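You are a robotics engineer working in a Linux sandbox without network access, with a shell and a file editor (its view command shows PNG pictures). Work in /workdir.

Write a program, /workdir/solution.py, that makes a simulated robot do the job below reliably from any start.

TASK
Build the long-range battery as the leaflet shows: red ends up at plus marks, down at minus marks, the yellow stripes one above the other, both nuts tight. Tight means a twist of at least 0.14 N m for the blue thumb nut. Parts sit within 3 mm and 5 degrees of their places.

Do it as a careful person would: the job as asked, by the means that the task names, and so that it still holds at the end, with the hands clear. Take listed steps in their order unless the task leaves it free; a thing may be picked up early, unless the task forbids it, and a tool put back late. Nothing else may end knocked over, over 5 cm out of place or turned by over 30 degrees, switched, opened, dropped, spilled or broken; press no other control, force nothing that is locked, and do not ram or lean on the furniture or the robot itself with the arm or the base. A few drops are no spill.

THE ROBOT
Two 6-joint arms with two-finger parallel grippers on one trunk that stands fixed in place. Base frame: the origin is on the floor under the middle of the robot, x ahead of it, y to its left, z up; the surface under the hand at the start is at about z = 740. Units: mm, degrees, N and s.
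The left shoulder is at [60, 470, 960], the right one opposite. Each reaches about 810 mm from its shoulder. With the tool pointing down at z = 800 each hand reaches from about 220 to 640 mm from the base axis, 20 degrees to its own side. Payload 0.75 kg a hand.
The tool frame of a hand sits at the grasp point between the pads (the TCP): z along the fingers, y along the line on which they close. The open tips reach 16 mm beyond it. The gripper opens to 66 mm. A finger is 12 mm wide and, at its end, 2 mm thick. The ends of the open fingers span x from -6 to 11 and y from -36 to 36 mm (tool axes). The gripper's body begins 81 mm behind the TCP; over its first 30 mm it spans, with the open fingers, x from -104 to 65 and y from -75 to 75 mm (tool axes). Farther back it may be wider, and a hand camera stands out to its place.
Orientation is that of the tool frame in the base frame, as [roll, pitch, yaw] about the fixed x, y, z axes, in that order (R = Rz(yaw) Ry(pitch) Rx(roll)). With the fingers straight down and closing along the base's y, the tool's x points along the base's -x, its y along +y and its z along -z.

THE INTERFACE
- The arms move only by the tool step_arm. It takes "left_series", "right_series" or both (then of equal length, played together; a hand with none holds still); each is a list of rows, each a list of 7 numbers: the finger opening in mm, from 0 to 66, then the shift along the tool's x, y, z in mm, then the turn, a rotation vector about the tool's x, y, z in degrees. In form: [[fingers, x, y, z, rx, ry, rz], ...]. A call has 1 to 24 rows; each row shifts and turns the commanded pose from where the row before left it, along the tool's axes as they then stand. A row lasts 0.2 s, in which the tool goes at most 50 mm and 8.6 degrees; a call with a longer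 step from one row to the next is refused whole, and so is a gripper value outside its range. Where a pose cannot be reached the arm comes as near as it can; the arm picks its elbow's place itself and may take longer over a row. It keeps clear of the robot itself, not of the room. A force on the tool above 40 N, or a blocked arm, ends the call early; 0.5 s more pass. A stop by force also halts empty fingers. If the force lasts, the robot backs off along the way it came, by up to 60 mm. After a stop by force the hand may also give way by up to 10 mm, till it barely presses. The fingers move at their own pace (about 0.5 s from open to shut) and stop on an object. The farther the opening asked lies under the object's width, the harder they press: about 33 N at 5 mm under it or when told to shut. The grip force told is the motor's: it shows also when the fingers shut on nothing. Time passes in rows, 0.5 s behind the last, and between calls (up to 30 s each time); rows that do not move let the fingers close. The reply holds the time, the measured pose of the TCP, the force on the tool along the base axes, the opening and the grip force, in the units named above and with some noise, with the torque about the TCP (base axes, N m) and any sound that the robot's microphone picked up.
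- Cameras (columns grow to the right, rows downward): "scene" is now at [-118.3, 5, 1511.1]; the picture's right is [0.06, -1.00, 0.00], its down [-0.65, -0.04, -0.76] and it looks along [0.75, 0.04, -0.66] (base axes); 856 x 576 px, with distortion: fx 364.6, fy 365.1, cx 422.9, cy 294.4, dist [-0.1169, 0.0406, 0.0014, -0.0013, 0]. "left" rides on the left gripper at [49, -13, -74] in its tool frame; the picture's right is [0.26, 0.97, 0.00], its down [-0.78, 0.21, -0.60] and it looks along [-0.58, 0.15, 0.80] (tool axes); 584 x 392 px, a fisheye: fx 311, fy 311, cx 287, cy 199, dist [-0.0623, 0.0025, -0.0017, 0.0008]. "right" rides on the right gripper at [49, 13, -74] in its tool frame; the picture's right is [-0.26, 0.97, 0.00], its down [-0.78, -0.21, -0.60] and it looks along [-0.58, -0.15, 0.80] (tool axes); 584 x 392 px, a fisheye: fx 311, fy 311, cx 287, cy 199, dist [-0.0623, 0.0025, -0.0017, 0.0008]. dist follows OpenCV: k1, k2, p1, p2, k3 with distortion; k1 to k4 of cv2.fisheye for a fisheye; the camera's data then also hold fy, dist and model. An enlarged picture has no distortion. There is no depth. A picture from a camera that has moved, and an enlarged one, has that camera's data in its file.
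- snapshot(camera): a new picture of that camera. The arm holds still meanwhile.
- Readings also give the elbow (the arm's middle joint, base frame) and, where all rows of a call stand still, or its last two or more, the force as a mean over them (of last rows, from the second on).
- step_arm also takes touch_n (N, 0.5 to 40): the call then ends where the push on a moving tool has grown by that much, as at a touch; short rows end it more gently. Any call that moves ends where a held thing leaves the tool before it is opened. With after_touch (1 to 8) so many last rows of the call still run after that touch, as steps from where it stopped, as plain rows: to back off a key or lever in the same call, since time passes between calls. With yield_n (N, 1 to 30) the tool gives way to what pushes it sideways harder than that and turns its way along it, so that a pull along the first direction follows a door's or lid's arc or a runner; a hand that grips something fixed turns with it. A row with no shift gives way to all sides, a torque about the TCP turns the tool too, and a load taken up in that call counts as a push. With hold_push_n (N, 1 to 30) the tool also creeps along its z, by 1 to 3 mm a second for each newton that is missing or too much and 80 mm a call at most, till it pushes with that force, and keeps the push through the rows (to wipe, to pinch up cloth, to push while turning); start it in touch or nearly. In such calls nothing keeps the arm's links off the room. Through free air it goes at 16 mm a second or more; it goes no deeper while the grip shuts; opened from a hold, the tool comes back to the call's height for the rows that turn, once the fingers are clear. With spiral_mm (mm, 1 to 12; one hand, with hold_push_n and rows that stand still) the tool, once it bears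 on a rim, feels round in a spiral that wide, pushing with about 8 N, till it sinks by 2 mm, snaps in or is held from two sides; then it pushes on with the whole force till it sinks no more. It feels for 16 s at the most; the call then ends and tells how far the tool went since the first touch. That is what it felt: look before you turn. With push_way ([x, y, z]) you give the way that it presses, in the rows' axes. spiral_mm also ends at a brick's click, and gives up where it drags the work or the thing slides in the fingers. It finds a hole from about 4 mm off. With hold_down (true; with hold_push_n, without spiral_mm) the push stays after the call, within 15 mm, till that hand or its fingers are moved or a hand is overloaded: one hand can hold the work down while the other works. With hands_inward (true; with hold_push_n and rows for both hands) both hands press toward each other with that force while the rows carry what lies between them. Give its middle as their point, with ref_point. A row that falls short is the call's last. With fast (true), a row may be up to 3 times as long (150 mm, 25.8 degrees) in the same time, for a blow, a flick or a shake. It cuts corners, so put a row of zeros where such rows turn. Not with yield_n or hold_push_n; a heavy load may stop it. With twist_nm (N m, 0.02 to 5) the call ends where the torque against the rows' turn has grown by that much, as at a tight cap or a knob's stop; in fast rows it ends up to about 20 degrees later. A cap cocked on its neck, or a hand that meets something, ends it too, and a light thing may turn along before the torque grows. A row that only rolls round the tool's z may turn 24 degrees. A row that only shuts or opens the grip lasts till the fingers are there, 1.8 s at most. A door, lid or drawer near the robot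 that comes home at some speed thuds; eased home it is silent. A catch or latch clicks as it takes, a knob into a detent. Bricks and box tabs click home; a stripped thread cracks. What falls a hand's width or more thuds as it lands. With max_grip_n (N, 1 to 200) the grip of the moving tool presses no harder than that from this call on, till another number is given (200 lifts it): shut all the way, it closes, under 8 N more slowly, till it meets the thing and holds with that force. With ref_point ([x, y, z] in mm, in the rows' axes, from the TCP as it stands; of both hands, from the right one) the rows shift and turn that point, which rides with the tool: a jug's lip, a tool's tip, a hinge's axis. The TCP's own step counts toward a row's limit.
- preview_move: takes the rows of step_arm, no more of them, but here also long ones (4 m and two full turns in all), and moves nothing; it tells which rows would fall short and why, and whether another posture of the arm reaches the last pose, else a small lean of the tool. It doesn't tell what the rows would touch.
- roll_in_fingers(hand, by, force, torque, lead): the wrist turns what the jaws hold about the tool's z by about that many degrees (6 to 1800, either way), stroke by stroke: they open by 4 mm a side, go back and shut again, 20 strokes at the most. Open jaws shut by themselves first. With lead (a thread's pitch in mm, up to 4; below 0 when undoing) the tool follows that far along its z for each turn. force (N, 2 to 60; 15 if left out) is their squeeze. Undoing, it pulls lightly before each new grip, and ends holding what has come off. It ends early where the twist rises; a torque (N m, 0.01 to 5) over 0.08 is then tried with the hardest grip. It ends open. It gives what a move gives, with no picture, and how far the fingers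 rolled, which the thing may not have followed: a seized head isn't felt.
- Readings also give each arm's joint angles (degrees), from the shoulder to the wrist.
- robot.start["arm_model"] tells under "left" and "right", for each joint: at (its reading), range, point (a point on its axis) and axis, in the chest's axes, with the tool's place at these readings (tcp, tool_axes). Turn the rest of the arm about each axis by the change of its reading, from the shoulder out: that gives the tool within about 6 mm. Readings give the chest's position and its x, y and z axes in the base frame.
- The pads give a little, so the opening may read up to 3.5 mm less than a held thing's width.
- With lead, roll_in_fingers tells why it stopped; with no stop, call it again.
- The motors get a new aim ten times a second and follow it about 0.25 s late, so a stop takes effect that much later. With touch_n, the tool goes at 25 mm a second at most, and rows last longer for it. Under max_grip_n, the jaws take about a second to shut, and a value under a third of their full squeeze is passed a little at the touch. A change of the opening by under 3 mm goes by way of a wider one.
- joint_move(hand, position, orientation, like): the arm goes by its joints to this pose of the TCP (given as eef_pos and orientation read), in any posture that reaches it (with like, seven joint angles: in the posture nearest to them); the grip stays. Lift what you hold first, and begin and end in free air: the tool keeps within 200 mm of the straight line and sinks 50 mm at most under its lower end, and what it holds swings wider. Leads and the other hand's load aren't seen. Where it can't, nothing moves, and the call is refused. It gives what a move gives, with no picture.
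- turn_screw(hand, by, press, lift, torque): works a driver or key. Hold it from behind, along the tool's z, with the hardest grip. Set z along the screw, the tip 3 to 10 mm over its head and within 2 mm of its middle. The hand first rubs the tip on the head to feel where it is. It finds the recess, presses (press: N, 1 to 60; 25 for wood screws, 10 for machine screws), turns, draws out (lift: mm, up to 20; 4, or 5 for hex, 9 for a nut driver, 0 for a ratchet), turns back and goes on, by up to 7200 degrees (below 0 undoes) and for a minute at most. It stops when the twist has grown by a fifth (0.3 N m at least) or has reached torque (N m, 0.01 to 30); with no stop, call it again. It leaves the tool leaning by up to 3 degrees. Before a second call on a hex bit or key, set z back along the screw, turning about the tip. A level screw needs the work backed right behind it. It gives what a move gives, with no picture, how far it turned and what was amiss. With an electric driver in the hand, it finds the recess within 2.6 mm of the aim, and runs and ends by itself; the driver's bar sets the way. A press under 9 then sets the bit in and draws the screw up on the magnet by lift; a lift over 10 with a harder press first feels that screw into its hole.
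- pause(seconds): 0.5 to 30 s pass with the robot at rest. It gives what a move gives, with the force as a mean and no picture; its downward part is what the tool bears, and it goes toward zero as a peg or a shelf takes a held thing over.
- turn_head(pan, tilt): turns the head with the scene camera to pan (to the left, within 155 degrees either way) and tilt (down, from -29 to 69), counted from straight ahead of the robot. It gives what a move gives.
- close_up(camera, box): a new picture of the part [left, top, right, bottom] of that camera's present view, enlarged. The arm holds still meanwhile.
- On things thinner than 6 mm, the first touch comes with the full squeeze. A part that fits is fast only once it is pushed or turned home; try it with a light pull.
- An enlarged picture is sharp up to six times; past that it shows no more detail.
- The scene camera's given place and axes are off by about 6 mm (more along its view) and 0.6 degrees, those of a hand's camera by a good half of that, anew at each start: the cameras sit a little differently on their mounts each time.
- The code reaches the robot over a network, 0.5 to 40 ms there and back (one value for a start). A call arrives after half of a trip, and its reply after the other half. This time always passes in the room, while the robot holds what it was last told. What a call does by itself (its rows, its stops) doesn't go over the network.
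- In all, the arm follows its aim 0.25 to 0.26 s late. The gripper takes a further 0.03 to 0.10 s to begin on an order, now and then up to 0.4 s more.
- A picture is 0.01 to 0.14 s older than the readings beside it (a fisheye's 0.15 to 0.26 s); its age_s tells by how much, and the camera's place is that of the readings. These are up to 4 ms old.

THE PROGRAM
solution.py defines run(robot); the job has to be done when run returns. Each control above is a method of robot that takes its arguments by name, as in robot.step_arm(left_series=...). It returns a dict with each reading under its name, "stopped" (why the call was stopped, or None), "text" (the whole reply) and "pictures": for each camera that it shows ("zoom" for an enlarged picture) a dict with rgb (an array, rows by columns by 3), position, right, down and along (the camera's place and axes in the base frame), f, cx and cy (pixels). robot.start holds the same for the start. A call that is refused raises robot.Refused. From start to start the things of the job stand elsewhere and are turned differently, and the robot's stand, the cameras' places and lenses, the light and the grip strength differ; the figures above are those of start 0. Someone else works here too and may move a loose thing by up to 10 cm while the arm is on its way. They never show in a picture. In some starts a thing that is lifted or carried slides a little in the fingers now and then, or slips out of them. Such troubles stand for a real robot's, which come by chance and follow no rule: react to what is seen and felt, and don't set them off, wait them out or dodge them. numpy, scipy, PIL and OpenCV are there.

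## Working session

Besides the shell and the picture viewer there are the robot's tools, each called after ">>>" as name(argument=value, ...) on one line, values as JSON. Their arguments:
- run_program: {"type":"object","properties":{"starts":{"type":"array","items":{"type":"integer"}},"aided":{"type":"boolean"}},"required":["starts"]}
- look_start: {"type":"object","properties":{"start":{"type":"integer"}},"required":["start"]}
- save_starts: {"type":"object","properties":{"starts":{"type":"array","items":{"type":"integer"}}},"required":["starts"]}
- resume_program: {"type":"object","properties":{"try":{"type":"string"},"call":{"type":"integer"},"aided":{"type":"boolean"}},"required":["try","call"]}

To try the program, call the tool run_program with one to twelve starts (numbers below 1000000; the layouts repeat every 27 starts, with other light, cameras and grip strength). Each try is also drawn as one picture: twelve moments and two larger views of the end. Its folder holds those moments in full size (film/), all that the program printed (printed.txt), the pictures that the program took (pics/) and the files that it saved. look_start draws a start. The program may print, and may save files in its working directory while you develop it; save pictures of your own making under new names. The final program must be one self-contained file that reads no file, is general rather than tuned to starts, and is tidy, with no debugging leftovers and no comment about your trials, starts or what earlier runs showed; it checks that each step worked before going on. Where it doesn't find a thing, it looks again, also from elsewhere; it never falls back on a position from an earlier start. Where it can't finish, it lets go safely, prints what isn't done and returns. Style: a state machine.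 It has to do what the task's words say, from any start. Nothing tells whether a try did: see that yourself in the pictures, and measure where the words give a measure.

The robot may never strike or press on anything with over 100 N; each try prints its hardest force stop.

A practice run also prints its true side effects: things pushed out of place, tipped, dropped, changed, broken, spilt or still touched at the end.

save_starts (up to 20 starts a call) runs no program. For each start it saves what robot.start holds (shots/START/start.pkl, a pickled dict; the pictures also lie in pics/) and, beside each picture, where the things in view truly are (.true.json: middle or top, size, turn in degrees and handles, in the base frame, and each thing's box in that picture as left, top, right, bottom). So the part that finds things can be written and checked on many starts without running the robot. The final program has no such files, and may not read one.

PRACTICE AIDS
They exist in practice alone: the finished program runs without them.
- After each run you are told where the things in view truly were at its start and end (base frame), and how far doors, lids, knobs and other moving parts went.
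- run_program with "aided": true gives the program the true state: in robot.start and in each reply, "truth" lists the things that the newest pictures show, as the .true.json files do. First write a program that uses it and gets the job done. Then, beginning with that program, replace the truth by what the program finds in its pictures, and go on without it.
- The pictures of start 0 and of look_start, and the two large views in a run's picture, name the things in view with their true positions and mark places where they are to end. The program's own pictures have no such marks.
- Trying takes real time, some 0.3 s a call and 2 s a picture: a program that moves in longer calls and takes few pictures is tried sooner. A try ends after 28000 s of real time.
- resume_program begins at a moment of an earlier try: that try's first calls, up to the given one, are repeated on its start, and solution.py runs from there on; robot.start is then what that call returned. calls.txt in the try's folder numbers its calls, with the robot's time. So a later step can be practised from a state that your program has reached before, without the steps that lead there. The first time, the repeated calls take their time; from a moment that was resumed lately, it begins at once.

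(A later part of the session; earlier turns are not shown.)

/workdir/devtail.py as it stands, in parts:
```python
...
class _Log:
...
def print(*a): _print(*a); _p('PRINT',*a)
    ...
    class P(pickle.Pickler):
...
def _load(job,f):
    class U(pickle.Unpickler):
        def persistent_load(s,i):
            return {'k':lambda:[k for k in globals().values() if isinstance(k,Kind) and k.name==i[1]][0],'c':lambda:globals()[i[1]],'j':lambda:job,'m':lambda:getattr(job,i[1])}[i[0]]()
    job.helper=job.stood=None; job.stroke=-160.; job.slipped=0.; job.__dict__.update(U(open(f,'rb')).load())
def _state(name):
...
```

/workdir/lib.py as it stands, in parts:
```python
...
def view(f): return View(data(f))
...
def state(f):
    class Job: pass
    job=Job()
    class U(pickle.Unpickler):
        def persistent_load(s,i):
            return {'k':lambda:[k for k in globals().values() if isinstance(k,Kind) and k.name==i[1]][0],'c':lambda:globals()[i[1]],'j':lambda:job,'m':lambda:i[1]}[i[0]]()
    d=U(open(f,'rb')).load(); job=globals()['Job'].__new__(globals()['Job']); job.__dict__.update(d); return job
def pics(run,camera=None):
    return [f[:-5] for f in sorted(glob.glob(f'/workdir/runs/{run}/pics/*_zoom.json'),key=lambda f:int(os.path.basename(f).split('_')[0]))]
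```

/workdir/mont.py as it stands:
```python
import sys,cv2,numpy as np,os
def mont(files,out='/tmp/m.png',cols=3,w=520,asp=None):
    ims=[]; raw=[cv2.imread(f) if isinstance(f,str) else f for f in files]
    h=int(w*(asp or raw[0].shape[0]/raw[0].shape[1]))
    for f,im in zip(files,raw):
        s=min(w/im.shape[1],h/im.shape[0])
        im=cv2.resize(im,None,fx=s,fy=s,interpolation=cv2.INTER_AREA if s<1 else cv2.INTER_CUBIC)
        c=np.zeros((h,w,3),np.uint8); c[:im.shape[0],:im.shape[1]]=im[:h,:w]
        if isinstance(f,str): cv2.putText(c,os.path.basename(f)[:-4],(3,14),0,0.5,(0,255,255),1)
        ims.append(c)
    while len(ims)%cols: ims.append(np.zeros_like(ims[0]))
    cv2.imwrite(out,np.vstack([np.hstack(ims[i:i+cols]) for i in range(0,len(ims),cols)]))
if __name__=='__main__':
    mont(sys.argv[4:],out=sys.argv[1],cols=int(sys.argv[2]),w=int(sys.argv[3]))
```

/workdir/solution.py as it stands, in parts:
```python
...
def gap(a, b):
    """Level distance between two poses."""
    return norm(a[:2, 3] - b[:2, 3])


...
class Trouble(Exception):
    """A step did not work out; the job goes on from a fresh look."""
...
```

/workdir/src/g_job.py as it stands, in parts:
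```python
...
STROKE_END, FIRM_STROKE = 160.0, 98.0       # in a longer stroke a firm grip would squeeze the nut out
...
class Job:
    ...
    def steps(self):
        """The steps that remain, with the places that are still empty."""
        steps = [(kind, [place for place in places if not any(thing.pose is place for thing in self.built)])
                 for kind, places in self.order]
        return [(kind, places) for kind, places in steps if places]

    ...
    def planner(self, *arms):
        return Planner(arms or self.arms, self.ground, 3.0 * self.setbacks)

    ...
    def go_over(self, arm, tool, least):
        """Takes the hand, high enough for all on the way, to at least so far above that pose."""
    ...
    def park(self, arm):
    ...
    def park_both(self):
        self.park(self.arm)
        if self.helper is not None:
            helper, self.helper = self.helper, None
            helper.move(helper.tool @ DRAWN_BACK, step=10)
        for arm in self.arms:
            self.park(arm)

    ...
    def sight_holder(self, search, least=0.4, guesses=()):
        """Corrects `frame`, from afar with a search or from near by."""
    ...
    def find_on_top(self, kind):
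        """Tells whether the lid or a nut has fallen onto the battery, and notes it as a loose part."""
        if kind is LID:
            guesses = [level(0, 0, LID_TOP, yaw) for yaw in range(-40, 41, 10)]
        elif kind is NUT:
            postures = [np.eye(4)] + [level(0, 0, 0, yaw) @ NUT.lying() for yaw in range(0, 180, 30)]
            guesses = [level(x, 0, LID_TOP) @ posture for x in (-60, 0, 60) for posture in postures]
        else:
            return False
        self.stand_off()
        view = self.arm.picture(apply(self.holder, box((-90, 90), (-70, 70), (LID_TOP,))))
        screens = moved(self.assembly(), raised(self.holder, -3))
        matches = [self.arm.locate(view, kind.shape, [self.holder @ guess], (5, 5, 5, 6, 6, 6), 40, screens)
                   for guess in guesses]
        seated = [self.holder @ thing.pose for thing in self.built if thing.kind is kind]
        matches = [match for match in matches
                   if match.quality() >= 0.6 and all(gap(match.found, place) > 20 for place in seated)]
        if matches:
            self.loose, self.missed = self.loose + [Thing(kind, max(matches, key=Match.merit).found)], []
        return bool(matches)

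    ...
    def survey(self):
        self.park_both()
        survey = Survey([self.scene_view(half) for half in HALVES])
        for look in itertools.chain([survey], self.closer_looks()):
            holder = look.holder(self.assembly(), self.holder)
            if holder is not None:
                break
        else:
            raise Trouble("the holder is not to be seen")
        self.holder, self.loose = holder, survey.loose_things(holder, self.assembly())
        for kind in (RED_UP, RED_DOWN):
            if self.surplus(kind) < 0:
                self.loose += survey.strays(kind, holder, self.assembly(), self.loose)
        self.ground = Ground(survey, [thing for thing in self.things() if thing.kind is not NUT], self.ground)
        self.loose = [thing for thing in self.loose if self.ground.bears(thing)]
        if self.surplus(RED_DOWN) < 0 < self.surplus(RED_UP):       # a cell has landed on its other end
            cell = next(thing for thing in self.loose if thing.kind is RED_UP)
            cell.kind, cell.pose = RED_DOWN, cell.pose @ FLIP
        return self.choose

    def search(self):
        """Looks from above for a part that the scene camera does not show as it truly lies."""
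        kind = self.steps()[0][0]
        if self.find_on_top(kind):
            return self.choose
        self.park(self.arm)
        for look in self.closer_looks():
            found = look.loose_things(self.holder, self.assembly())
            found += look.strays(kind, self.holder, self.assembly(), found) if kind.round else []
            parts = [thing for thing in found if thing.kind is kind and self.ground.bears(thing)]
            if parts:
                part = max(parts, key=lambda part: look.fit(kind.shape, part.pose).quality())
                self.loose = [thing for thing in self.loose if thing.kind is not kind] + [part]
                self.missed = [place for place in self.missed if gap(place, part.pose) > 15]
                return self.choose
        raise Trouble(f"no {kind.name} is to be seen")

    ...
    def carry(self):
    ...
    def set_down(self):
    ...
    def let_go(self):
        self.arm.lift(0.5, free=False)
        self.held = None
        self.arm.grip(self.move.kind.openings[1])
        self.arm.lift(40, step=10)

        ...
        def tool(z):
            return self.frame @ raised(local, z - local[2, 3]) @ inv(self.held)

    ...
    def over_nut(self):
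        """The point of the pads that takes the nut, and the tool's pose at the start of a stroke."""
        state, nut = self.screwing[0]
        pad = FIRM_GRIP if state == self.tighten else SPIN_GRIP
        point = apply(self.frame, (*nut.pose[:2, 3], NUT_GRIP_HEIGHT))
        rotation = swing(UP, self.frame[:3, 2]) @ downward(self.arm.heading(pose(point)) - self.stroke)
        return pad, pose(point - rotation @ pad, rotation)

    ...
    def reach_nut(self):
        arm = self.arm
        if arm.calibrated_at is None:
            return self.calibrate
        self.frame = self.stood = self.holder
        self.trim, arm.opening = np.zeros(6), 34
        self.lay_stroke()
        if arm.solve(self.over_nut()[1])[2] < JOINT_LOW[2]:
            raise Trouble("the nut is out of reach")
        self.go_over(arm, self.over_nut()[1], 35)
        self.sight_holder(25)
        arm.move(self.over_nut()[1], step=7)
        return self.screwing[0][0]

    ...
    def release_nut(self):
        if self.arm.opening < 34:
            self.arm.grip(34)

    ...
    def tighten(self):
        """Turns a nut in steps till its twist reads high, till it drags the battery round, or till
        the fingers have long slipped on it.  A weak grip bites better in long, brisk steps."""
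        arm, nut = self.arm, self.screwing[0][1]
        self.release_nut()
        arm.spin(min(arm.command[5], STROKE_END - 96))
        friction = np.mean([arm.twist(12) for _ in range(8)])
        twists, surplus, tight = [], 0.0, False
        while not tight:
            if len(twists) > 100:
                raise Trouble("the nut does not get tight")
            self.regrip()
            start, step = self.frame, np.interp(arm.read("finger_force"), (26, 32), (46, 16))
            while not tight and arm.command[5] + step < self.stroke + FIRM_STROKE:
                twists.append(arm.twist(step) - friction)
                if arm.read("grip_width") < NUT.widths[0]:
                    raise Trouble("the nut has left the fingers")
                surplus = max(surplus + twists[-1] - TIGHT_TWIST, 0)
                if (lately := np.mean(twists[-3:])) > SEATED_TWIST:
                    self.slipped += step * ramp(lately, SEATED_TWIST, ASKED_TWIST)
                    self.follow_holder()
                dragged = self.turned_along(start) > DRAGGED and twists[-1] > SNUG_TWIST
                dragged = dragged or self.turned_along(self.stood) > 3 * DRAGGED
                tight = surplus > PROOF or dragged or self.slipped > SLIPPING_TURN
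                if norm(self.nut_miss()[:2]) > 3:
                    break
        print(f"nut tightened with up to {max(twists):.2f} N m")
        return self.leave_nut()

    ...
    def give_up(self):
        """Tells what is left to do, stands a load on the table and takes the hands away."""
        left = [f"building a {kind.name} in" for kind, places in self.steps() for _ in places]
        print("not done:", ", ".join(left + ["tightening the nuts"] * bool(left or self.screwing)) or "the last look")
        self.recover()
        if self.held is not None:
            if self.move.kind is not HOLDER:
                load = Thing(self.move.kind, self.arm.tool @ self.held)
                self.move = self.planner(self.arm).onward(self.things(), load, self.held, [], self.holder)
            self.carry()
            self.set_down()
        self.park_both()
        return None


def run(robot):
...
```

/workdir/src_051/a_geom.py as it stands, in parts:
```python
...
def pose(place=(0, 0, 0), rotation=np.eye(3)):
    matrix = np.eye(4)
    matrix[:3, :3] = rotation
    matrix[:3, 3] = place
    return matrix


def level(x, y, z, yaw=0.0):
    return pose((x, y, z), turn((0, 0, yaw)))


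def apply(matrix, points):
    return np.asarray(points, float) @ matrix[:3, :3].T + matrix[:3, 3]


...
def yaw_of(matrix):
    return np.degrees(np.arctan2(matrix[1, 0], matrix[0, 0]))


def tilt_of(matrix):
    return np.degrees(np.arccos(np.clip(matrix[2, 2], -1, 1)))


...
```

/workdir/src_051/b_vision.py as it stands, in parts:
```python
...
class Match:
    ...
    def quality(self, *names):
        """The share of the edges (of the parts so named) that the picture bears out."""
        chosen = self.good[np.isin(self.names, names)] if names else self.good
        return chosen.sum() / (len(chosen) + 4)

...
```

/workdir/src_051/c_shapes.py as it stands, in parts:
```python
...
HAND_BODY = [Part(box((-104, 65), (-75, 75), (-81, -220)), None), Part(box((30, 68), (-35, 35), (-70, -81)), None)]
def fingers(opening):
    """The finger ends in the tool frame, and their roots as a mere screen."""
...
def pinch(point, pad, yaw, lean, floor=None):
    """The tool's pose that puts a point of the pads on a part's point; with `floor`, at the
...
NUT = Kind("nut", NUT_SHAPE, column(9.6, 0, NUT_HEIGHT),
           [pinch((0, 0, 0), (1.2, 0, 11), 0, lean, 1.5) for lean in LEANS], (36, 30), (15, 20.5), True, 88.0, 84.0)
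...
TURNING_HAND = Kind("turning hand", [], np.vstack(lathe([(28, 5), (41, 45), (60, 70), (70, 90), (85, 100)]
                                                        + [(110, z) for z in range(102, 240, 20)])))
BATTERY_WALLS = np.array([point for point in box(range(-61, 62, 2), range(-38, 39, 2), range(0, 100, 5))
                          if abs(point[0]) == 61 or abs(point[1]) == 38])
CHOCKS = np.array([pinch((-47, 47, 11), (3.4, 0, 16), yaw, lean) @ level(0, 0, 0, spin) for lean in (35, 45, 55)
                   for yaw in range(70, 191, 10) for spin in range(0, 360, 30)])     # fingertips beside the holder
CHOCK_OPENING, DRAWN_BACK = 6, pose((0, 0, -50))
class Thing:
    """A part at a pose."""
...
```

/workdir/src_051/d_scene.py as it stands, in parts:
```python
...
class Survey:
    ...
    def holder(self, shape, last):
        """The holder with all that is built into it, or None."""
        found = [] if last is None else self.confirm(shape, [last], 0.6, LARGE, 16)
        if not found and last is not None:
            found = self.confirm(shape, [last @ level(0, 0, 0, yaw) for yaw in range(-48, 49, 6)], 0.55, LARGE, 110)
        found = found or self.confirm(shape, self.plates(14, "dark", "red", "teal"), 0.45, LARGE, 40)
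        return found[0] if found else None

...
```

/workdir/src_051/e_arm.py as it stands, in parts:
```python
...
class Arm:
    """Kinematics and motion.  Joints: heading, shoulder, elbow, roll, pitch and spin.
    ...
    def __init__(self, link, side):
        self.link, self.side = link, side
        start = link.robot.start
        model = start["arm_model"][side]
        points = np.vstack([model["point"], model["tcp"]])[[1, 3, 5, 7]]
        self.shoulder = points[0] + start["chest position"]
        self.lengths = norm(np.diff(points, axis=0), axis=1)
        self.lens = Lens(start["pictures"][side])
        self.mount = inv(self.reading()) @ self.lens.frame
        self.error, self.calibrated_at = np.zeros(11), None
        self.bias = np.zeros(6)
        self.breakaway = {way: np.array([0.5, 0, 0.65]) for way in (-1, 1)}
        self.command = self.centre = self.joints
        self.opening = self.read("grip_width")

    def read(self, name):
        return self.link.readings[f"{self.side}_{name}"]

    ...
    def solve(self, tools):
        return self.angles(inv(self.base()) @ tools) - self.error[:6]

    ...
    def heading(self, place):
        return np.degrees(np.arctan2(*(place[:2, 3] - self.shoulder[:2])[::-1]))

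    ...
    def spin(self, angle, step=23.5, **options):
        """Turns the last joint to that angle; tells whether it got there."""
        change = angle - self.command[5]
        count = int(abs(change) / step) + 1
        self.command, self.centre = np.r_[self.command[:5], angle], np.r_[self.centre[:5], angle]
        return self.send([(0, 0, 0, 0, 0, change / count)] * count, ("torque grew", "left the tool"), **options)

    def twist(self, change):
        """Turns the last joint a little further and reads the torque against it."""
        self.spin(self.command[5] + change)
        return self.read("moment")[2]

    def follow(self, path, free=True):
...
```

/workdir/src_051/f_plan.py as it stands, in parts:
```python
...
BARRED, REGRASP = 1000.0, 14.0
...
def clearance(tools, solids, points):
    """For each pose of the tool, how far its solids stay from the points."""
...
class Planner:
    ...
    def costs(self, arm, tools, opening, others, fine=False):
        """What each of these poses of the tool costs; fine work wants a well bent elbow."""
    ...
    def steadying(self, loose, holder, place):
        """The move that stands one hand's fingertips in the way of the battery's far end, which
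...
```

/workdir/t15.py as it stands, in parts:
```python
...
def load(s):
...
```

```bash
cd /workdir; cat > t35.py <<'E'
import pickle,sys,numpy as np
np.set_printoptions(precision=2,suppress=True,linewidth=200)
run,a,b,side=sys.argv[1],int(sys.argv[2]),int(sys.argv[3]),sys.argv[4]
f=open(f'runs/{run}/log.pkl','rb')
while True:
    try: n,name,kw,r=pickle.load(f)
    except EOFError: break
    if a<=n<=b and side+'_eef_pos' in r:
        print(n,name[:6],np.array(r[side+'_eef_pos']),np.array(r[side+'_orientation']),'F',np.array(r[side+'_wrist_force']),'M',np.array(r[side+'_moment']),'j6',r[side+'_joint angles'][-1],r[side+'_grip_width'])
E
python3 t35.py 051_start8 869 885 right; echo; python3 t35.py 051_start21 881 896 right; echo; python3 t35.py 051_start4 856 870 right; echo; python3 t35.py 051_start0 889 902 right; grep -A14 "^#870 t1205 STATE" runs/051_start8/dev.txt | cut -c1-170; grep -A14 "^#882 t1225 STATE" runs/051_start21/dev.txt | cut -c1-170
```

```text
870 step_a [274.3 -69.7 836. ] [179.3  -2.9 -34.2] F [ 0.1 -0.2  3.1] M [-0.03 -0.04 -0.07] j6 -81.1 34.6
871 step_a [274.3 -69.7 836. ] [179.3  -2.9 -34.2] F [ 0.1 -0.5  5.9] M [-0.01 -0.08 -0.07] j6 -81.1 34.6
872 step_a [271.5 -67.9 835.7] [-180.    -2.7  -45.3] F [-1.   0.2  4. ] M [ 0.12 -0.03  0.14] j6 -69.9 34.6
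873 step_a [269.8 -67.9 835.9] [-179.7   -2.7  -56.8] F [ 0.3 -0.5  6.2] M [0.   0.08 0.09] j6 -58.2 34.8
874 step_a [270.3 -68.3 835.7] [-179.1   -2.7  -69. ] F [1.2 0.8 6.6] M [-0.1   0.15  0.11] j6 -46.0 34.6
875 step_a [270.8 -69.5 836. ] [-178.6   -2.5  -81.1] F [0.1 1.  6.1] M [-0.1   0.08  0.13] j6 -34.1 34.6
876 step_a [271.  -70.3 835.8] [-178.1   -2.4  -92.9] F [ 1.2 -1.3  8. ] M [0.03 0.2  0.19] j6 -22.2 34.8
877 step_a [270.6 -71.8 836. ] [-177.7   -2.2 -105.2] F [-1.4 -3.1  6. ] M [-0.07  0.18  0.14] j6 -10.0 34.6
878 step_a [270.3 -71.1 836.1] [-177.4   -1.5 -117. ] F [-0.5 -0.6  9.2] M [-0.06  0.23  0.17] j6 1.8 34.3
879 step_a [269.6 -71.  836.1] [-177.2   -1.  -129.1] F [-1.4 -1.8  7.4] M [0.03 0.16 0.18] j6 13.9 34.3
880 step_a [269.7 -71.1 836.1] [-177.1   -1.  -129.4] F [-0.7 -2.3  1.9] M [0.06 0.15 0.07] j6 14.3 34.8
881 step_a [271.8 -69.9 836.3] [179.2  -2.8 -31.6] F [-1.1 -0.7 -1.1] M [ 0.02 -0.01 -0.07] j6 -83.5 34.6
882 pause [271.8 -70.2 836.5] [179.   -2.8 -31.2] F [-2.  -2.4 -1.3] M [ 0.04 -0.05 -0.06] j6 -83.9 34.6
884 step_a [271.8 -70.7 836.6] [178.9  -2.8 -31.2] F [-0.9 -3.6 -1.7] M [ 0.03  0.   -0.05] j6 -83.9 34.6
885 step_a [271.5 -70.3 836.8] [-179.1   -2.8  -70.4] F [ 0.4  1.3 -0.6] M [-0.12  0.01  0.1 ] j6 -44.8 34.6

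882 step_a [251.1 -78.9 837.5] [-178.8    2.6  -25.8] F [1.  0.4 2.4] M [-0.06  0.05  0.  ] j6 -93.3 34.5
883 step_a [251.  -79.  837.4] [-178.8    2.6  -25.8] F [0.5 0.6 1.6] M [-0.06  0.02  0.03] j6 -93.3 34.5
884 step_a [248.3 -78.  836.4] [-179.2    2.8  -36.9] F [1.8 2.6 6.3] M [-0.01 -0.01  0.13] j6 -81.8 34.0
885 step_a [245.3 -76.4 836.5] [-179.7    3.   -48.8] F [0.6 2.2 5. ] M [ 0.04 -0.01  0.11] j6 -69.6 34.0
886 step_a [244.  -75.6 836.4] [179.7   3.  -60.4] F [-0.4  2.4  3. ] M [0.03 0.   0.04] j6 -57.7 34.5
887 step_a [244.2 -75.9 836.4] [179.2   2.8 -72.2] F [-0.5  1.9  3.4] M [ 0.07 -0.06  0.06] j6 -45.8 34.5
888 step_a [243.3 -77.3 836.3] [178.3   2.1 -84.2] F [-1.1  0.7  5.3] M [0.03 0.07 0.15] j6 -33.8 35.0
889 step_a [244.1 -79.2 836.4] [177.7   1.5 -96.2] F [-0.5 -0.8  4.8] M [-0.03  0.11  0.15] j6 -22.2 34.8
890 step_a [244.  -80.2 836.3] [ 177.5    1.  -108.5] F [-0.8 -1.7  7.2] M [-0.16  0.25  0.18] j6 -9.8 34.8
891 step_a [244.2 -79.9 836.4] [ 177.4    0.6 -120.3] F [-1.3 -2.1  6.9] M [-0.12  0.18  0.15] j6 2.0 34.5
892 step_a [244.3 -79.8 836.5] [ 177.4    0.6 -120.9] F [-2.1 -2.3 -0.1] M [0.05 0.03 0.11] j6 2.6 34.5
893 step_a [247.7 -79.3 836.9] [-178.5    2.5  -23.1] F [-1.6 -1.  -1.3] M [-0.02 -0.01  0.  ] j6 -95.5 34.5
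894 pause [248.1 -79.3 837. ] [-178.5    2.5  -22.9] F [-1.7 -1.5 -1.4] M [ 0.    0.03 -0.04] j6 -95.8 34.5
896 step_a [248.6 -79.2 837.9] [-178.6    2.5  -22.9] F [-1.4 -1.6 -1.4] M [-0.05  0.05 -0.04] j6 -95.8 34.5

857 step_a [296.  -15.6 842.7] [179.3   5.3 -44.1] F [0.9 2.1 2.9] M [-0.1  -0.02 -0.06] j6 -77.7 34.6
858 step_a [295.9 -15.8 842.5] [179.2   5.3 -44.2] F [-0.4  0.2  1.9] M [-0.09  0.01 -0.04] j6 -77.7 34.6
859 step_a [295.4 -16.5 840.8] [178.    5.  -55.6] F [0.5 1.1 1.5] M [-0.03  0.07  0.06] j6 -66.3 34.6
860 step_a [294.8 -16.2 840.8] [176.8   4.5 -67.7] F [-1.7 -1.   0.7] M [-0.04 -0.03  0.08] j6 -54.3 34.3
861 step_a [295.4 -15.8 840.5] [176.2   3.9 -79.7] F [-0.4  0.8  2.1] M [ 0.   -0.04  0.02] j6 -42.3 34.6
862 step_a [294.3 -15.3 840.5] [175.3   3.  -91.7] F [1.3 2.3 4.2] M [0.02 0.05 0.12] j6 -30.4 34.8
863 step_a [294.5 -16.8 840.6] [ 174.7    1.8 -103.3] F [-1.8 -0.8  3.7] M [ 0.11 -0.05  0.09] j6 -18.7 34.8
864 step_a [294.  -17.3 840.4] [ 174.5    0.4 -115.3] F [-0.6  0.   4.6] M [-0.02  0.12  0.15] j6 -6.7 34.6
865 step_a [293.5 -18.1 840.5] [ 174.5   -1.1 -127.5] F [-1.6 -1.2  5.7] M [-0.01  0.17  0.1 ] j6 5.6 34.6
866 step_a [293.3 -17.7 840.7] [ 174.8   -2.  -139.2] F [-1.5 -1.3  5.7] M [-0.05  0.14  0.17] j6 17.4 34.3
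867 step_a [293.4 -17.8 840.8] [ 174.9   -2.  -139.7] F [-3.8 -4.7  0.2] M [0.08 0.06 0.02] j6 18.0 34.6
868 step_a [295.  -16.4 840.8] [179.2   5.2 -42.3] F [-0.7  0.7  0.2] M [-0.05  0.02 -0.02] j6 -79.5 34.6
869 pause [295.1 -16.3 840.8] [179.3   5.3 -42. ] F [ 0.2  1.7 -0.4] M [-0.12  0.02 -0.01] j6 -79.8 34.6

890 step_a [ 304.5 -230.5  840.1] [178.1   0.1  -5.9] F [ 0.5 -0.4  2.5] M [-0.05  0.02  0.04] j6 -128.1 33.6
891 step_a [ 304.4 -230.6  839.9] [178.1   0.1  -5.9] F [1.3 1.  1.7] M [-0.09  0.08  0.03] j6 -128.1 33.6
892 step_a [ 304.3 -230.6  839.1] [178.3  -0.2 -17.4] F [0.9 0.2 1.4] M [0.03 0.01 0.05] j6 -116.7 33.6
893 step_a [ 304.4 -230.5  839. ] [178.4  -0.6 -29.3] F [ 0.6 -0.1  2.8] M [-0.07 -0.02  0.05] j6 -104.8 33.6
894 step_a [ 303.6 -231.7  838.1] [178.2  -1.  -41.4] F [ 0.2 -0.7  1.5] M [0.04 0.   0.07] j6 -92.5 33.6
895 step_a [ 304.1 -231.1  837.9] [178.7  -1.3 -53.3] F [2.3 1.9 1.9] M [-0.07  0.11  0.06] j6 -80.7 33.6
896 step_a [ 303.5 -231.3  837.8] [178.8  -1.6 -65.4] F [-0.5 -0.1  1.8] M [ 0.06 -0.02  0.03] j6 -68.6 33.6
897 step_a [ 304.  -231.2  837.7] [179.3  -1.7 -77.3] F [0.  1.4 1.6] M [-0.06  0.04  0.06] j6 -56.7 33.6
898 step_a [ 303.2 -231.7  837.5] [179.5  -2.  -89.4] F [-1.1 -1.4  0.6] M [ 0.08 -0.01  0.04] j6 -44.6 33.6
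899 step_a [ 303.9 -231.4  837.5] [-180.    -2.  -101.4] F [ 0.3 -0.9  0.9] M [-0.07  0.07  0.07] j6 -32.6 33.6
900 step_a [ 302.8 -231.8  837.3] [ 179.8   -2.2 -101.6] F [-2.2 -1.4 -1.1] M [ 0.02 -0.07  0.07] j6 -32.4 33.6
901 step_a [ 304.2 -231.6  837.9] [177.9   0.1  -6.7] F [-0.5 -1.6 -1.9] M [ 0.07 -0.02 -0.04] j6 -127.1 33.6
902 pause [ 304.3 -231.5  838.1] [177.9   0.1  -6.3] F [-1.6 -1.1 -1.4] M [ 0.05 -0.09 -0.07] j6 -127.5 33.6
#870 t1205 STATE tighten right
#872 t1207   twist 0.14 g 34.6
#873 t1207   twist 0.09 g 34.8
#874 t1208   twist 0.11 g 34.6
#875 t1209   twist 0.13 g 34.6
#876 t1210   twist 0.19 g 34.8
#877 t1211   twist 0.14 g 34.6
#878 t1211   twist 0.17 g 34.3
#879 t1212   twist 0.18 g 34.3
#883 t1215  see sight_holder q0.86 n413 s4 [299.1 -23.  739.6] d [0.  0.6 0.1] [ 0.1  0.1 -0.3]
#883 t1215    miss [-2.9 -1.7 -5.4] st -84.0 trim [0.0, 0.0, 0.0] holder [299.1 -23. ] 71.4
#883 t1215 TRUTH -81 71.0 [294.0, -26.0] slipped 0 helper None
#888 t1220  see sight_holder q0.86 n408 s4 [298.8 -23.3 739.5] d [-0.3 -0.3 -0.1] [ 0.  0. -0.]
#888 t1220    miss [-2.8 -1.4 -4.5] st -84.0 trim [0.21, -0.38, -0.04] holder [298.8 -23.3] 71.4
#888 t1220 TRUTH -81 71.0 [294.0, -26.0] slipped 0 helper None
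#882 t1225 STATE tighten right
#884 t1226   twist 0.13 g 34.0
#885 t1227   twist 0.11 g 34.0
#886 t1228   twist 0.04 g 34.5
#887 t1228   twist 0.06 g 34.5
#888 t1229   twist 0.15 g 35.0
#889 t1230   twist 0.15 g 34.8
#890 t1231   twist 0.18 g 34.8
#891 t1231   twist 0.15 g 34.5
#895 t1235  see sight_holder q0.79 n496 s4 [266.7 -36.6 739.5] d [ 0.   0.5 -0.1] [0. 0. 0.]
#895 t1235    miss [-0.3 -3.1 -4.8] st -96.0 trim [0.0, 0.0, 0.0] holder [266.7 -36.6] -114.9
#895 t1235 TRUTH -80 -116.0 [269.0, -33.0] slipped 0 helper None
#900 t1239  see sight_holder q0.78 n504 s4 [267.1 -36.8 739.5] d [ 0.4 -0.2  0. ] [ 0.1  0.  -0. ]
#900 t1239    miss [-0.7 -1.7 -3.4] st -96.0 trim [0.06, -0.29, -0.17] holder [267.1 -36.8] -114.9
#900 t1239 TRUTH -80 -116.0 [269.0, -33.0] slipped 0 helper None
```

```bash
cd /workdir; cat > t36.py <<'E'
from lib import *
import itertools
for f in sorted(glob.glob('runs/051_*/s*_steady.pkl')):
    j=state(f)
    if not j.screwing or j.screwing[0][0]!='tighten': continue
    nut=j.screwing[0][1]; P=j.planner(); n=j.holder@nut.pose
    m=P.steadying(j.loose,j.holder,nut.pose)
    print(f[5:],j.holder[:2,3].round(),round(yaw_of(j.holder)),'nut',n[:2,3].round(),m.arm.side,round(m.cost),[(t.kind.name,*t.pose[:2,3].round()) for t in j.loose])
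    chocks = CHOCKS[clearance(CHOCKS, fingers(CHOCK_OPENING) + HAND_BODY, BATTERY_WALLS) > 2]
    chocks = level(0, 0, 0, 180 * (nut.pose[0, 3] < 0)) @ chocks
    tools=j.holder@chocks
    print('    tip',apply(tools[0],(3.4,0,16)).round())
    for h,t in itertools.permutations(j.arms):
        across = ((tools @ pose((0, 0, -200)))[:, 1, 3] - n[1, 3]) * np.sign(h.shoulder[1]) < 60
        c0=P.costs(h,tools,6,[]); c1=P.costs(h,tools,6,j.loose); c2=P.costs(h,tools,6,j.loose+[Thing(TURNING_HAND,n)])
        ct=P.costs(t, pinch(n[:3, 3], (0, 0, 20), t.heading(n), 0)[None], 34, [], True)
        k=(c2+BARRED*across).argmin()
        print('    ',h.side,'free',c0.min().round(),'loose',c1.min().round(),'hand',c2.min().round(),'across',(c2+BARRED*across).min().round(),'turner',ct.round(),h.solve(tools[k]).round(), 'elbow',t.solve(pinch(n[:3, 3], (0, 0, 20), t.heading(n), 0))[2].round())
E
python3 t36.py 2>&1 | sed 's/np.float64//g'
```

```text
051_start0/s0788_steady.pkl [ 310. -180.] -93 nut [ 322. -132.] right 2010 [('rack', (382.0), (251.0)), ('rack', (347.0), (-6.0))]
    tip [ 261. -224.  751.]
     left free 2000.0 loose 2000.0 hand 2000.0 across 3000.0 turner [0.] [-83.  93.   0.  29.  69. 115.] elbow 89.0
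     right free 4.0 loose 4.0 hand 7.0 across 7.0 turner [2000.] [ 74.  34. 129. -79.  36. -59.] elbow 0.0
051_start0/s0884_steady.pkl [ 312. -172.] -101 nut [ 312. -222.] left 2003 [('rack', (382.0), (251.0)), ('rack', (347.0), (-6.0))]
    tip [ 367. -134.  751.]
     left free 2000.0 loose 2000.0 hand 2000.0 across 2000.0 turner [0.] [-56.  92.   0. -28. 110. -48.] elbow 107.0
     right free 2.0 loose 2.0 hand 2.0 across 1002.0 turner [2000.] [40. 71. 47. 16. 95. -2.] elbow 0.0
051_start11/s0571_steady.pkl [331. -53.] 159 nut [374. -79.] left 16 [('rack', (510.0), (12.0)), ('rack', (348.0), (145.0))]
    tip [305.   8. 751.]
     left free 3.0 loose 3.0 hand 11.0 across 11.0 turner [0.] [-55.  48.  94. -74.  15.   2.] elbow 65.0
     right free 2000.0 loose 2000.0 hand 2000.0 across 3000.0 turner [2000.] [ 59.  93.   0.   6. 124.  11.] elbow -0.0
051_start11/s0825_steady.pkl [335. -63.] 148 nut [288. -44.] right 17 [('rack', (510.0), (12.0)), ('rack', (348.0), (145.0))]
    tip [ 349. -127.  751.]
     left free 2000.0 loose 2000.0 hand 2000.0 across 3000.0 turner [0.] [-73.  93.  -0.  29. 100.  72.] elbow 72.0
     right free 3.0 loose 3.0 hand 5.0 across 5.0 turner [10.] [33. 47. 97. 56. 44. 27.] elbow 37.0
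051_start21/s0673_steady.pkl [284. -57.] -90 nut [293.  -8.] right 6 [('rack', (364.0), (271.0)), ('rack', (408.0), (18.0))]
    tip [ 237. -104.  751.]
     left free 3.0 loose 3.0 hand 6.0 across 1006.0 turner [0.] [-85.  75.  37.  40.  69.  48.] elbow 60.0
     right free 3.0 loose 3.0 hand 4.0 across 4.0 turner [0.] [ 81.  44. 104. -53.  42. -80.] elbow 55.0
051_start21/s0876_steady.pkl [266. -37.] -115 nut [254. -85.] left 44 [('rack', (364.0), (271.0)), ('rack', (408.0), (18.0))]
    tip [329. -14. 751.]
     left free 3.0 loose 11.0 hand 34.0 across 34.0 turner [0.] [-49.  76.  35. -32.  83.  -7.] elbow 87.0
     right free 3.0 loose 24.0 hand 43.0 across 1043.0 turner [40.] [45. 70. 47. 38. 76. 31.] elbow 25.0
051_start4/s0593_steady.pkl [336.  20.] -122 nut [369.  57.] right 5 [('rack', (380.0), (208.0)), ('rack', (458.0), (-59.0))]
    tip [271.   5. 751.]
     left free 3.0 loose 3.0 hand 3.0 across 1003.0 turner [2000.] [-81.  64.  60.  40.  69.  28.] elbow 14.0
     right free 2.0 loose 2.0 hand 3.0 across 3.0 turner [0.] [ 78.  52.  84. -46.  43.  22.] elbow 59.0
051_start4/s0851_steady.pkl [333.  36.] -133 nut [306.  -6.] right 1096 [('rack', (380.0), (208.0)), ('rack', (458.0), (-59.0))]
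    tip [400.  38. 751.]
     left free 2000.0 loose 2000.0 hand 2000.0 across 2000.0 turner [0.] [-42.  93.  -0. -29. 107.  -6.] elbow 63.0
     right free 3.0 loose 3.0 hand 1087.0 across 1087.0 turner [0.] [ 40.  75.  42.  55.  68. -15.] elbow 50.0
051_start8/s0607_steady.pkl [294. -35.] 87 nut [288.  14.] right 10 [('rack', (414.0), (-50.0)), ('rack', (463.0), (181.0))]
    tip [245. -79. 751.]
     left free 3.0 loose 3.0 hand 9.0 across 1009.0 turner [0.] [-87.  76.  39.  46.  75. -21.] elbow 54.0
     right free 3.0 loose 3.0 hand 6.0 across 6.0 turner [0.] [ 81.  43. 107. -72.  34. -84.] elbow 63.0
051_start8/s0695_steady.pkl [295. -26.] 81 nut [294.  24.] right 12 [('rack', (463.0), (181.0)), ('rack', (414.0), (-50.0))]
    tip [241. -65. 751.]
     left free 4.0 loose 3.0 hand 4.0 across 1004.0 turner [1.] [-84.  72.  43.  36.  73.  41.] elbow 49.0
     right free 4.0 loose 3.0 hand 7.0 across 7.0 turner [3.] [ 83.  45. 101. -63.  39. -87.] elbow 66.0
051_start8/s0864_steady.pkl [299. -23.] 72 nut [275. -67.] left 1063 [('rack', (463.0), (181.0)), ('rack', (414.0), (-50.0))]
    tip [358.   7. 751.]
     left free 3.0 loose 1054.0 hand 1054.0 across 1054.0 turner [0.] [-44.  68.  52. -39.  68.  -9.] elbow 81.0
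     right free 3.0 loose 1059.0 hand 1068.0 across 2068.0 turner [22.] [46. 78. 32. 31. 83. 37.] elbow 31.0
```

```bash
cd /workdir; python3 - <<'E'
p='src/e_arm.py'; s=open(p).read()
s=s.replace('''    def twist(self, change):
        """Turns the last joint a little further and reads the torque against it."""
        self.spin(self.command[5] + change)
        return self.read("moment")[2]
''','''    def feel_friction(self):
        """Turns the last joint to and fro in free air, to learn what the torque reads with no load."""
        start = self.command[5]
        for change in range(12, 97, 12):
            self.spin(start + change)
            self.idle_twists.append(self.read("moment")[2])
        self.spin(start)

    def twist(self, change):
        """Turns the last joint a little further and tells the torque against it."""
        self.spin(self.command[5] + change)
        return self.read("moment")[2] - np.mean(self.idle_twists)
''')
s=s.replace('''        self.bias = np.zeros(6)
        self.breakaway''','''        self.bias, self.idle_twists = np.zeros(6), []
        self.breakaway''')
open(p,'w').write(s)
p='src/g_job.py'; s=open(p).read()
s=s.replace('''        self.go_over(arm, self.over_nut()[1], 35)
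        self.sight_holder(25)
''','''        self.go_over(arm, self.over_nut()[1], 35)
        arm.feel_friction()
        self.sight_holder(25)
''')
s=s.replace('''        arm, nut = self.arm, self.screwing[0][1]
        self.release_nut()
        arm.spin(min(arm.command[5], STROKE_END - 96))
        friction = np.mean([arm.twist(12) for _ in range(8)])
        twists, surplus, tight = [], 0.0, False
''','''        arm, twists, surplus, tight = self.arm, [], 0.0, False
''')
s=s.replace("twists.append(arm.twist(step) - friction)","twists.append(arm.twist(step))")
s=s.replace('''            self.carry()
            self.set_down()
        self.park_both()''','''            self.carry()
            try:
                self.set_down()
            except Trouble:     # the load rests on something already
                self.let_go()
        self.park_both()''')
open(p,'w').write(s)
E
grep -n "something lies" -B22 -A22 runs/051_start21/dev.txt | cut -c1-210
```

```text
2-#4 t4   mount 3 [ 55.4 -16.1 -76.4]
3-#8 t9   mount 3 [ 51.3  12.9 -78.7]
4-#10 t10 STATE survey left
5-#12 t10   holder [573.6 104.7] -72 [('rack', 365, 271), ('rack', 409, 18), ('lid', 510, 369), ('red-d', 360, 229), ('red-d', 390, -19), ('red-d', 430, 56), ('red-u', 499, -14), ('red-u', 401, -207), ('red-u',
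6-#12 t10 STATE choose left
7-#12 t10   move holder left c43 [573.6 104.7 740. ] [-35.  62.  46.  11.  60. -43.] -> [290. -50. 740.] [-67.  50.  69.  15.  52. -61.] None
8-#12 t10 STATE calibrate left
9-#17 t27  see calibrate q0.89 n434 s55 [575.2 108.  737.6] d [ 1.6  3.2 -2.4] [0.4 1.  1.9]
10-#17 t27   cal [ 0.  -0.1 -0.  -1.5 -0.4  2.3  0.6  6.   0.  -0.1  0. ]
11-#20 t32  see calibrate q0.97 n396 s15 [574.2 104.5 740.4] d [ 0.6 -0.2  0.4] [ 0.2 -0.5  0. ]
12-#20 t32   cal [ 0.8 -0.   0.2 -1.7 -0.7  3.1 -3.5 -0.1  2.2 -0.1  0.1]
13-#23 t38  see calibrate q0.93 n439 s15 [573.2 104.9 739.7] d [-0.4  0.2 -0.3] [-0.3  0.2 -0.2]
14-#23 t38   cal [ 1.1 -0.3  0.5 -1.7 -0.9  3.5 -5.2 -3.3  0.9 -0.1  0. ]
15-#26 t46 STATE choose left
16-#26 t46   move holder left c43 [573.6 104.7 740. ] [-36.  63.  44.  12.  62. -45.] -> [290. -50. 740.] [-68.  50.  69.  17.  53. -64.] None
17-#26 t46 STATE fetch left
18-#30 t58  see sight_holder q0.81 n571 s30 [573.5 104.4 740.3] d [-0.1 -0.4  0.3] [ 0. -0.  0.]
19-#33 t61  see sight_holder q0.86 n682 s10 [573.6 104.6 740.2] d [ 0.2  0.2 -0.1] [ 0.1 -0.   0. ]
20-#35 t64   grip 4.0 at [566.9 154.  814.3]
21-#36 t66 STATE carry left
22-#41 t73  see sight_load q0.87 n741 s6 [288.  -48.5 853.1] d [ 0.1  0.6 -0.5] [ 0.1  0.5 -0.1]
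23-#41 t73 STATE set_down left
24:#43 t78 PRINT set_down: something lies under the holder
25-#43 t78 STATE recover left
26-#44 t80 STATE carry left
27-#49 t86  see sight_load q0.87 n722 s6 [570.4 106.8 840.5] d [ -4.1  -0.1 -12.9] [-0.8  0.3 -0.1]
28-#49 t86 STATE set_down left
29-#54 t95 STATE survey left
30-#59 t102   holder [574.2 105.2] -72 [('rack', 365, 271), ('rack', 409, 17), ('lid', 510, 369), ('red-d', 360, 229), ('red-d', 390, -19), ('red-d', 430, 55), ('red-u', 499, -14), ('red-u', 543, 238), ('red-u'
31-#59 t102 STATE choose left
32-#59 t102   move holder left c55 [574.2 105.2 740. ] [-38.  63.  46.  23.  60. -68.] -> [290. -50. 740.] [-71.  52.  69.  27.  56. -88.] None
33-#59 t102 STATE fetch left
34-#63 t116  see sight_holder q0.82 n634 s30 [574.2 104.8 740.3] d [-0.  -0.4  0.3] [ 0.1 -0.1 -0.1]
35-#66 t119  see sight_holder q0.88 n766 s10 [574.1 105.1 740.2] d [-0.   0.3 -0.2] [-0.1 -0.   0. ]
36-#68 t123   grip 4.0 at [567.3 154.4 815.4]
37-#69 t124 STATE carry left
38-#74 t131  see sight_load q0.88 n768 s6 [287.2 -49.1 854. ] d [ 0.3  0.7 -0.7] [0.1 0.7 0.1]
39-#74 t131 STATE set_down left
40-#79 t139 STATE survey left
41-#84 t147   holder [288.7 -49.8] -90 [('rack', 365, 271), ('rack', 409, 18), ('lid', 510, 369), ('red-d', 360, 229), ('red-d', 390, -19), ('red-d', 430, 56), ('red-u', 499, -14), ('red-u', 401, -207), ('red-u
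42-#84 t147 STATE choose left
43-#84 t147   move red-up cell right c0 [ 401.4 -206.8  740. ] [38. 40. 88. -0. 52. -7.] -> [310.6 -74.9 745. ] [ 58.  45.  77.  -0.  58. -17.] [25. 22.]
44-#84 t147 STATE calibrate right
45-#89 t162  see calibrate q0.62 n383 s55 [279.3 -32.9 740.9] d [-9.4 16.9  0.9] [-2.3  3.1 -3.7]
46-#89 t162   cal [ 0.4  0.   0.1 -3.7  1.5 -2.2 -1.7  1.6  0.3 -0.  -0.1]
```

```bash
cd /workdir; ls runs/051_start22/s050*; ls runs/051_start22/pics | grep -n "zoom.json" | wc -l; cat > t37.py <<'E'
from lib import *
import time
run='051_start22'
j=state(f'runs/{run}/s0502_search.pkl')
log={}
f=open(f'runs/{run}/log.pkl','rb')
class L: readings={}
while True:
    try: n,name,kw,r=pickle.load(f)
    except EOFError: break
    if n<=506: L.readings.update(r)
for a in j.arms: a.link=L
ref=cv2.imread(f'runs/{run}/o506_find_on_top.jpg').astype(float)
best=min(pics(run),key=lambda p:(lambda im:np.abs(255*(im/255.)**.7-ref).mean() if im.shape==ref.shape else 999)(cv2.imread(p+'.png')))
print(best)
v=view(best); v.frame=j.arm.tool@j.arm.mount
j.stand_off=lambda:None; j.arm.picture=lambda *a:v
t=time.time(); print('with the built nut known:',j.find_on_top(NUT),time.time()-t)
lo=Arm.locate
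def loc(s,*a):
    m=lo(s,*a); print(round(m.quality(),2),len(m.good),(inv(j.holder)@m.found)[:3,3],round(tilt_of(m.found))); return m
Arm.locate=loc
j.find_on_top(NUT); Arm.locate=lo
j.built=j.built[:-1]; print('nut taken as not built:',j.find_on_top(NUT),j.loose[-1].pose[:3,3])
E
python3 t37.py
```

```text
runs/051_start22/s0502_choose.pkl
runs/051_start22/s0502_search.pkl
runs/051_start22/s0506_choose.pkl
runs/051_start22/s0506_fetch.pkl
196
/workdir/runs/051_start22/pics/552_zoom
with the built nut known: False 0.2978169918060303
0.89 43 [-48.71   8.04  80.23] 1
0.38 51 [-59.23   9.77  92.92] 90
0.42 48 [-57.71   6.47  93.54] 92
0.38 43 [-54.75   5.06  93.65] 88
0.44 51 [-53.26   4.88  93.64] 90
0.52 40 [-46.7    3.86  90.05] 90
0.64 43 [-43.53   4.83  88.47] 91
0.0 0 [-26.56 -12.19  48.86] 0
0.58 20 [-7.66 -5.2  94.32] 90
0.29 17 [-6.24 -7.39 93.65] 90
0.0 0 [-28.04 -16.43  59.81] 90
0.46 20 [  1.88 -10.    94.67] 90
0.33 17 [ 6.22 -3.74 92.62] 90
0.0 0 [ 6.06 -3.5  90.7 ] 90
0.0 0 [60.  -0.  81.1] 0
0.06 12 [53.48  0.75 90.96] 90
0.0 0 [52.96  1.77 85.15] 92
0.0 0 [58.15 -3.85 90.63] 88
0.0 0 [60.  -7.  90.7] 90
0.0 0 [63.5  -6.06 90.7 ] 90
0.0 0 [66.06 -3.5  90.7 ] 90
nut taken as not built: True [309.17 -95.4  820.02]
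```

```bash
cd /workdir; sed -n '/^class Match/,/^def slid/p' src/b_vision.py; grep -h "find_on_top" runs/*/dev.txt | cut -c1-140
```

```text
class Match:
    """A shape fitted to a view.  spread: how far the guess may be off, in turn and in shift."""

    def __init__(self, view, shape, guess, spread, reach=12, blockers=()):
        self.view, self.shape, self.guess, self.pose = view, shape, guess, guess
        self.prior = np.diag(1 / np.array(spread, float) ** 2)
        self.good, self.names = np.zeros(0, bool), np.zeros(0, str)
        self.covariance = inv(self.prior)
        for span in [r for r in (reach, reach / 2.5) if r > 4] + [4, 3, 3]:
            self.edges = Edges(view, shape, self.pose, blockers)
            if len(self.edges) < 12:
                self.good, self.names = np.zeros(0, bool), np.zeros(0, str)
                return
            change = self.vote(int(span)) if span > 4 else self.polish(span)
            self.pose = self.pose @ pose(change[3:], turn(change[:3]))

    def departure(self):
        off = inv(self.guess) @ self.pose
        return np.r_[turn_of(off[:3, :3]), off[:3, 3]]

    def vote(self, reach):
        """Tries the poses that random sets of edges suggest and keeps the best supported."""
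        edges, random, off = self.edges, np.random.default_rng(0), self.departure()
        offsets, _, strength = edges.profiles(self.view, reach)
        chance = strength.max(1) + 1e-6
        sets = random.choice(len(edges), (500, 8), p=chance / chance.sum())
        picks = (strength[sets] * random.uniform(0.5, 1, (500, 8, len(offsets)))).argmax(2)
        rows = edges.jacobian[sets]
        normal = np.einsum("hni,hnj->hij", rows, rows) + self.prior
        right = np.einsum("hni,hn->hi", rows, offsets[picks]) - self.prior @ off
        changes = np.vstack([np.linalg.solve(normal, right[..., None])[..., 0], np.zeros(6)])
        support = sum(maximum_filter1d(strength, width, axis=1) for width in (5, 11)) / 2
        column = np.rint((changes @ edges.jacobian.T - offsets[0]) * 2).astype(int)
        within = (column >= 0) & (column < len(offsets))
        score = (support[np.arange(len(edges)), column.clip(0, len(offsets) - 1)] * within).mean(1)
        penalty = np.einsum("hi,ij,hj->h", changes + off, self.prior, changes + off)
        return changes[(score - 0.004 * penalty).argmax()]

    def polish(self, reach):
        edges, off, change = self.edges, self.departure(), np.zeros(6)
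        offsets, exact, strength = edges.profiles(self.view, reach)
        each = np.arange(len(edges))
        for widen in (2.0, 1.5, 1.0, 1.0):
            expected, scale = edges.jacobian @ change, edges.slack * widen
            pick = (strength / (1 + ((offsets - expected[:, None]) / (2 * scale[:, None])) ** 2)).argmax(1)
            sure = strength[each, pick]
            target = np.where(sure > 0, exact[each, pick], expected)
            weight = sure / (1 + ((target - expected) / scale) ** 2) ** 2 / (2 * scale) ** 2
            normal = edges.jacobian.T @ (edges.jacobian * weight[:, None]) + self.prior
            change = np.linalg.solve(normal, edges.jacobian.T @ (weight * target) - self.prior @ off)
        self.good = (sure > 0.15) & (np.abs(target - edges.jacobian @ change) < 1.7 * edges.slack)
        self.names = np.array([part.name for part in self.shape])[edges.part]
        self.covariance = inv(normal)
        return change

    def quality(self, *names):
        """The share of the edges (of the parts so named) that the picture bears out."""
        chosen = self.good[np.isin(self.names, names)] if names else self.good
        return chosen.sum() / (len(chosen) + 4)

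    def merit(self):
        return self.quality() + self.quality(*TELLTALES)
#7 t516  see find_on_top q0.72 n243 s40 [325.1 -67.5 822.8] d [ -3.7 -17.7   1.7] [-2.7  9.  45.6]
#506 t719  see find_on_top q0.89 n43 s40 [309.1 -95.6 820.2] d [-6.6 12.2 -0.9] [ 0.7  0.9 -0.2]
```

```bash
cd /workdir; python3 - <<'E'
p='src/g_job.py'; s=open(p).read()
s=s.replace('''        matches = [match for match in matches
                   if match.quality() >= 0.6 and all(gap(match.found, place) > 20 for place in seated)]
''','''        matches = [match for match in matches if match.quality() >= 0.6 and len(match.good) >= 30
                   and all(gap(match.found, place) > 20 for place in seated)]
''')
s=s.replace('''        kind = self.steps()[0][0]
        if self.find_on_top(kind):
            return self.choose
        self.park(self.arm)
        for look''','''        kind = self.steps()[0][0]
        self.park_both()
        for look''')
s=s.replace('''                return self.choose
        raise Trouble(f"no {kind.name} is to be seen")''','''                return self.choose
        if not self.find_on_top(kind):
            raise Trouble(f"no {kind.name} is to be seen")
        return self.choose''')
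s=s.replace('''        """Tells whether the lid or a nut has fallen onto the battery, and notes it as a loose part."""''','''        """Tells whether the lid or a nut lies loose on the battery, and notes it as a loose part."""''')
open(p,'w').write(s)
E
python3 t37.py | tail -1; sed -i 's/job.helper=job.stood=None;/job.helper=job.stood=None;/' devtail.py; cat build.py; python3 build.py; python3 -m pyflakes solution.py 2>/dev/null; awk 'length>120' solution.py | wc -l; wc -l solution.py
```

```text
nut taken as not built: True [309.17 -95.4  820.02]
import glob,sys,os
s=''.join(open(f).read() for f in sorted(glob.glob('/workdir/src/[a-y]_*.py')))
if len(sys.argv)>1:
    t=open('/workdir/devtail.py').read()
    if len(sys.argv)>2 and sys.argv[2]!='-':
        from t19 import log
        d={}
        for p in sys.argv[2].split(','):
            n=int(os.path.basename(p)[1:5]); L=log(p.split('/')[1])
            d[[r['t'] for k,nm,kw,r in L if k<=n and 't' in r][-1]]='/workdir/'+p
        t=t.replace('RESUME = None','RESUME = %r'%d)
    s+=t
    if len(sys.argv)>3: s+=open(sys.argv[3]).read()
open('/workdir/solution.py','w').write(s); compile(s,'solution.py','exec'); print(len(s.splitlines()),'lines')
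1888 lines
0
1888 solution.py
```

```bash
cd /workdir; ls runs | sed 's/.*start//' | sort -n | uniq | tr '\n' ' '; echo; ls shots | sort -n | tr '\n' ' '; cp -r src src_052; cp solution.py solution_052.py; df -h . | tail -1
```

```text
0 1 2 3 4 5 6 7 8 9 10 11 12 13 14 15 16 17 18 19 20 21 22 23 24 25 26 32 
0 1 2 3 4 5 6 7 8 9 10 11 12 13 /dev/vda        252G   14G   68G  17% /
```

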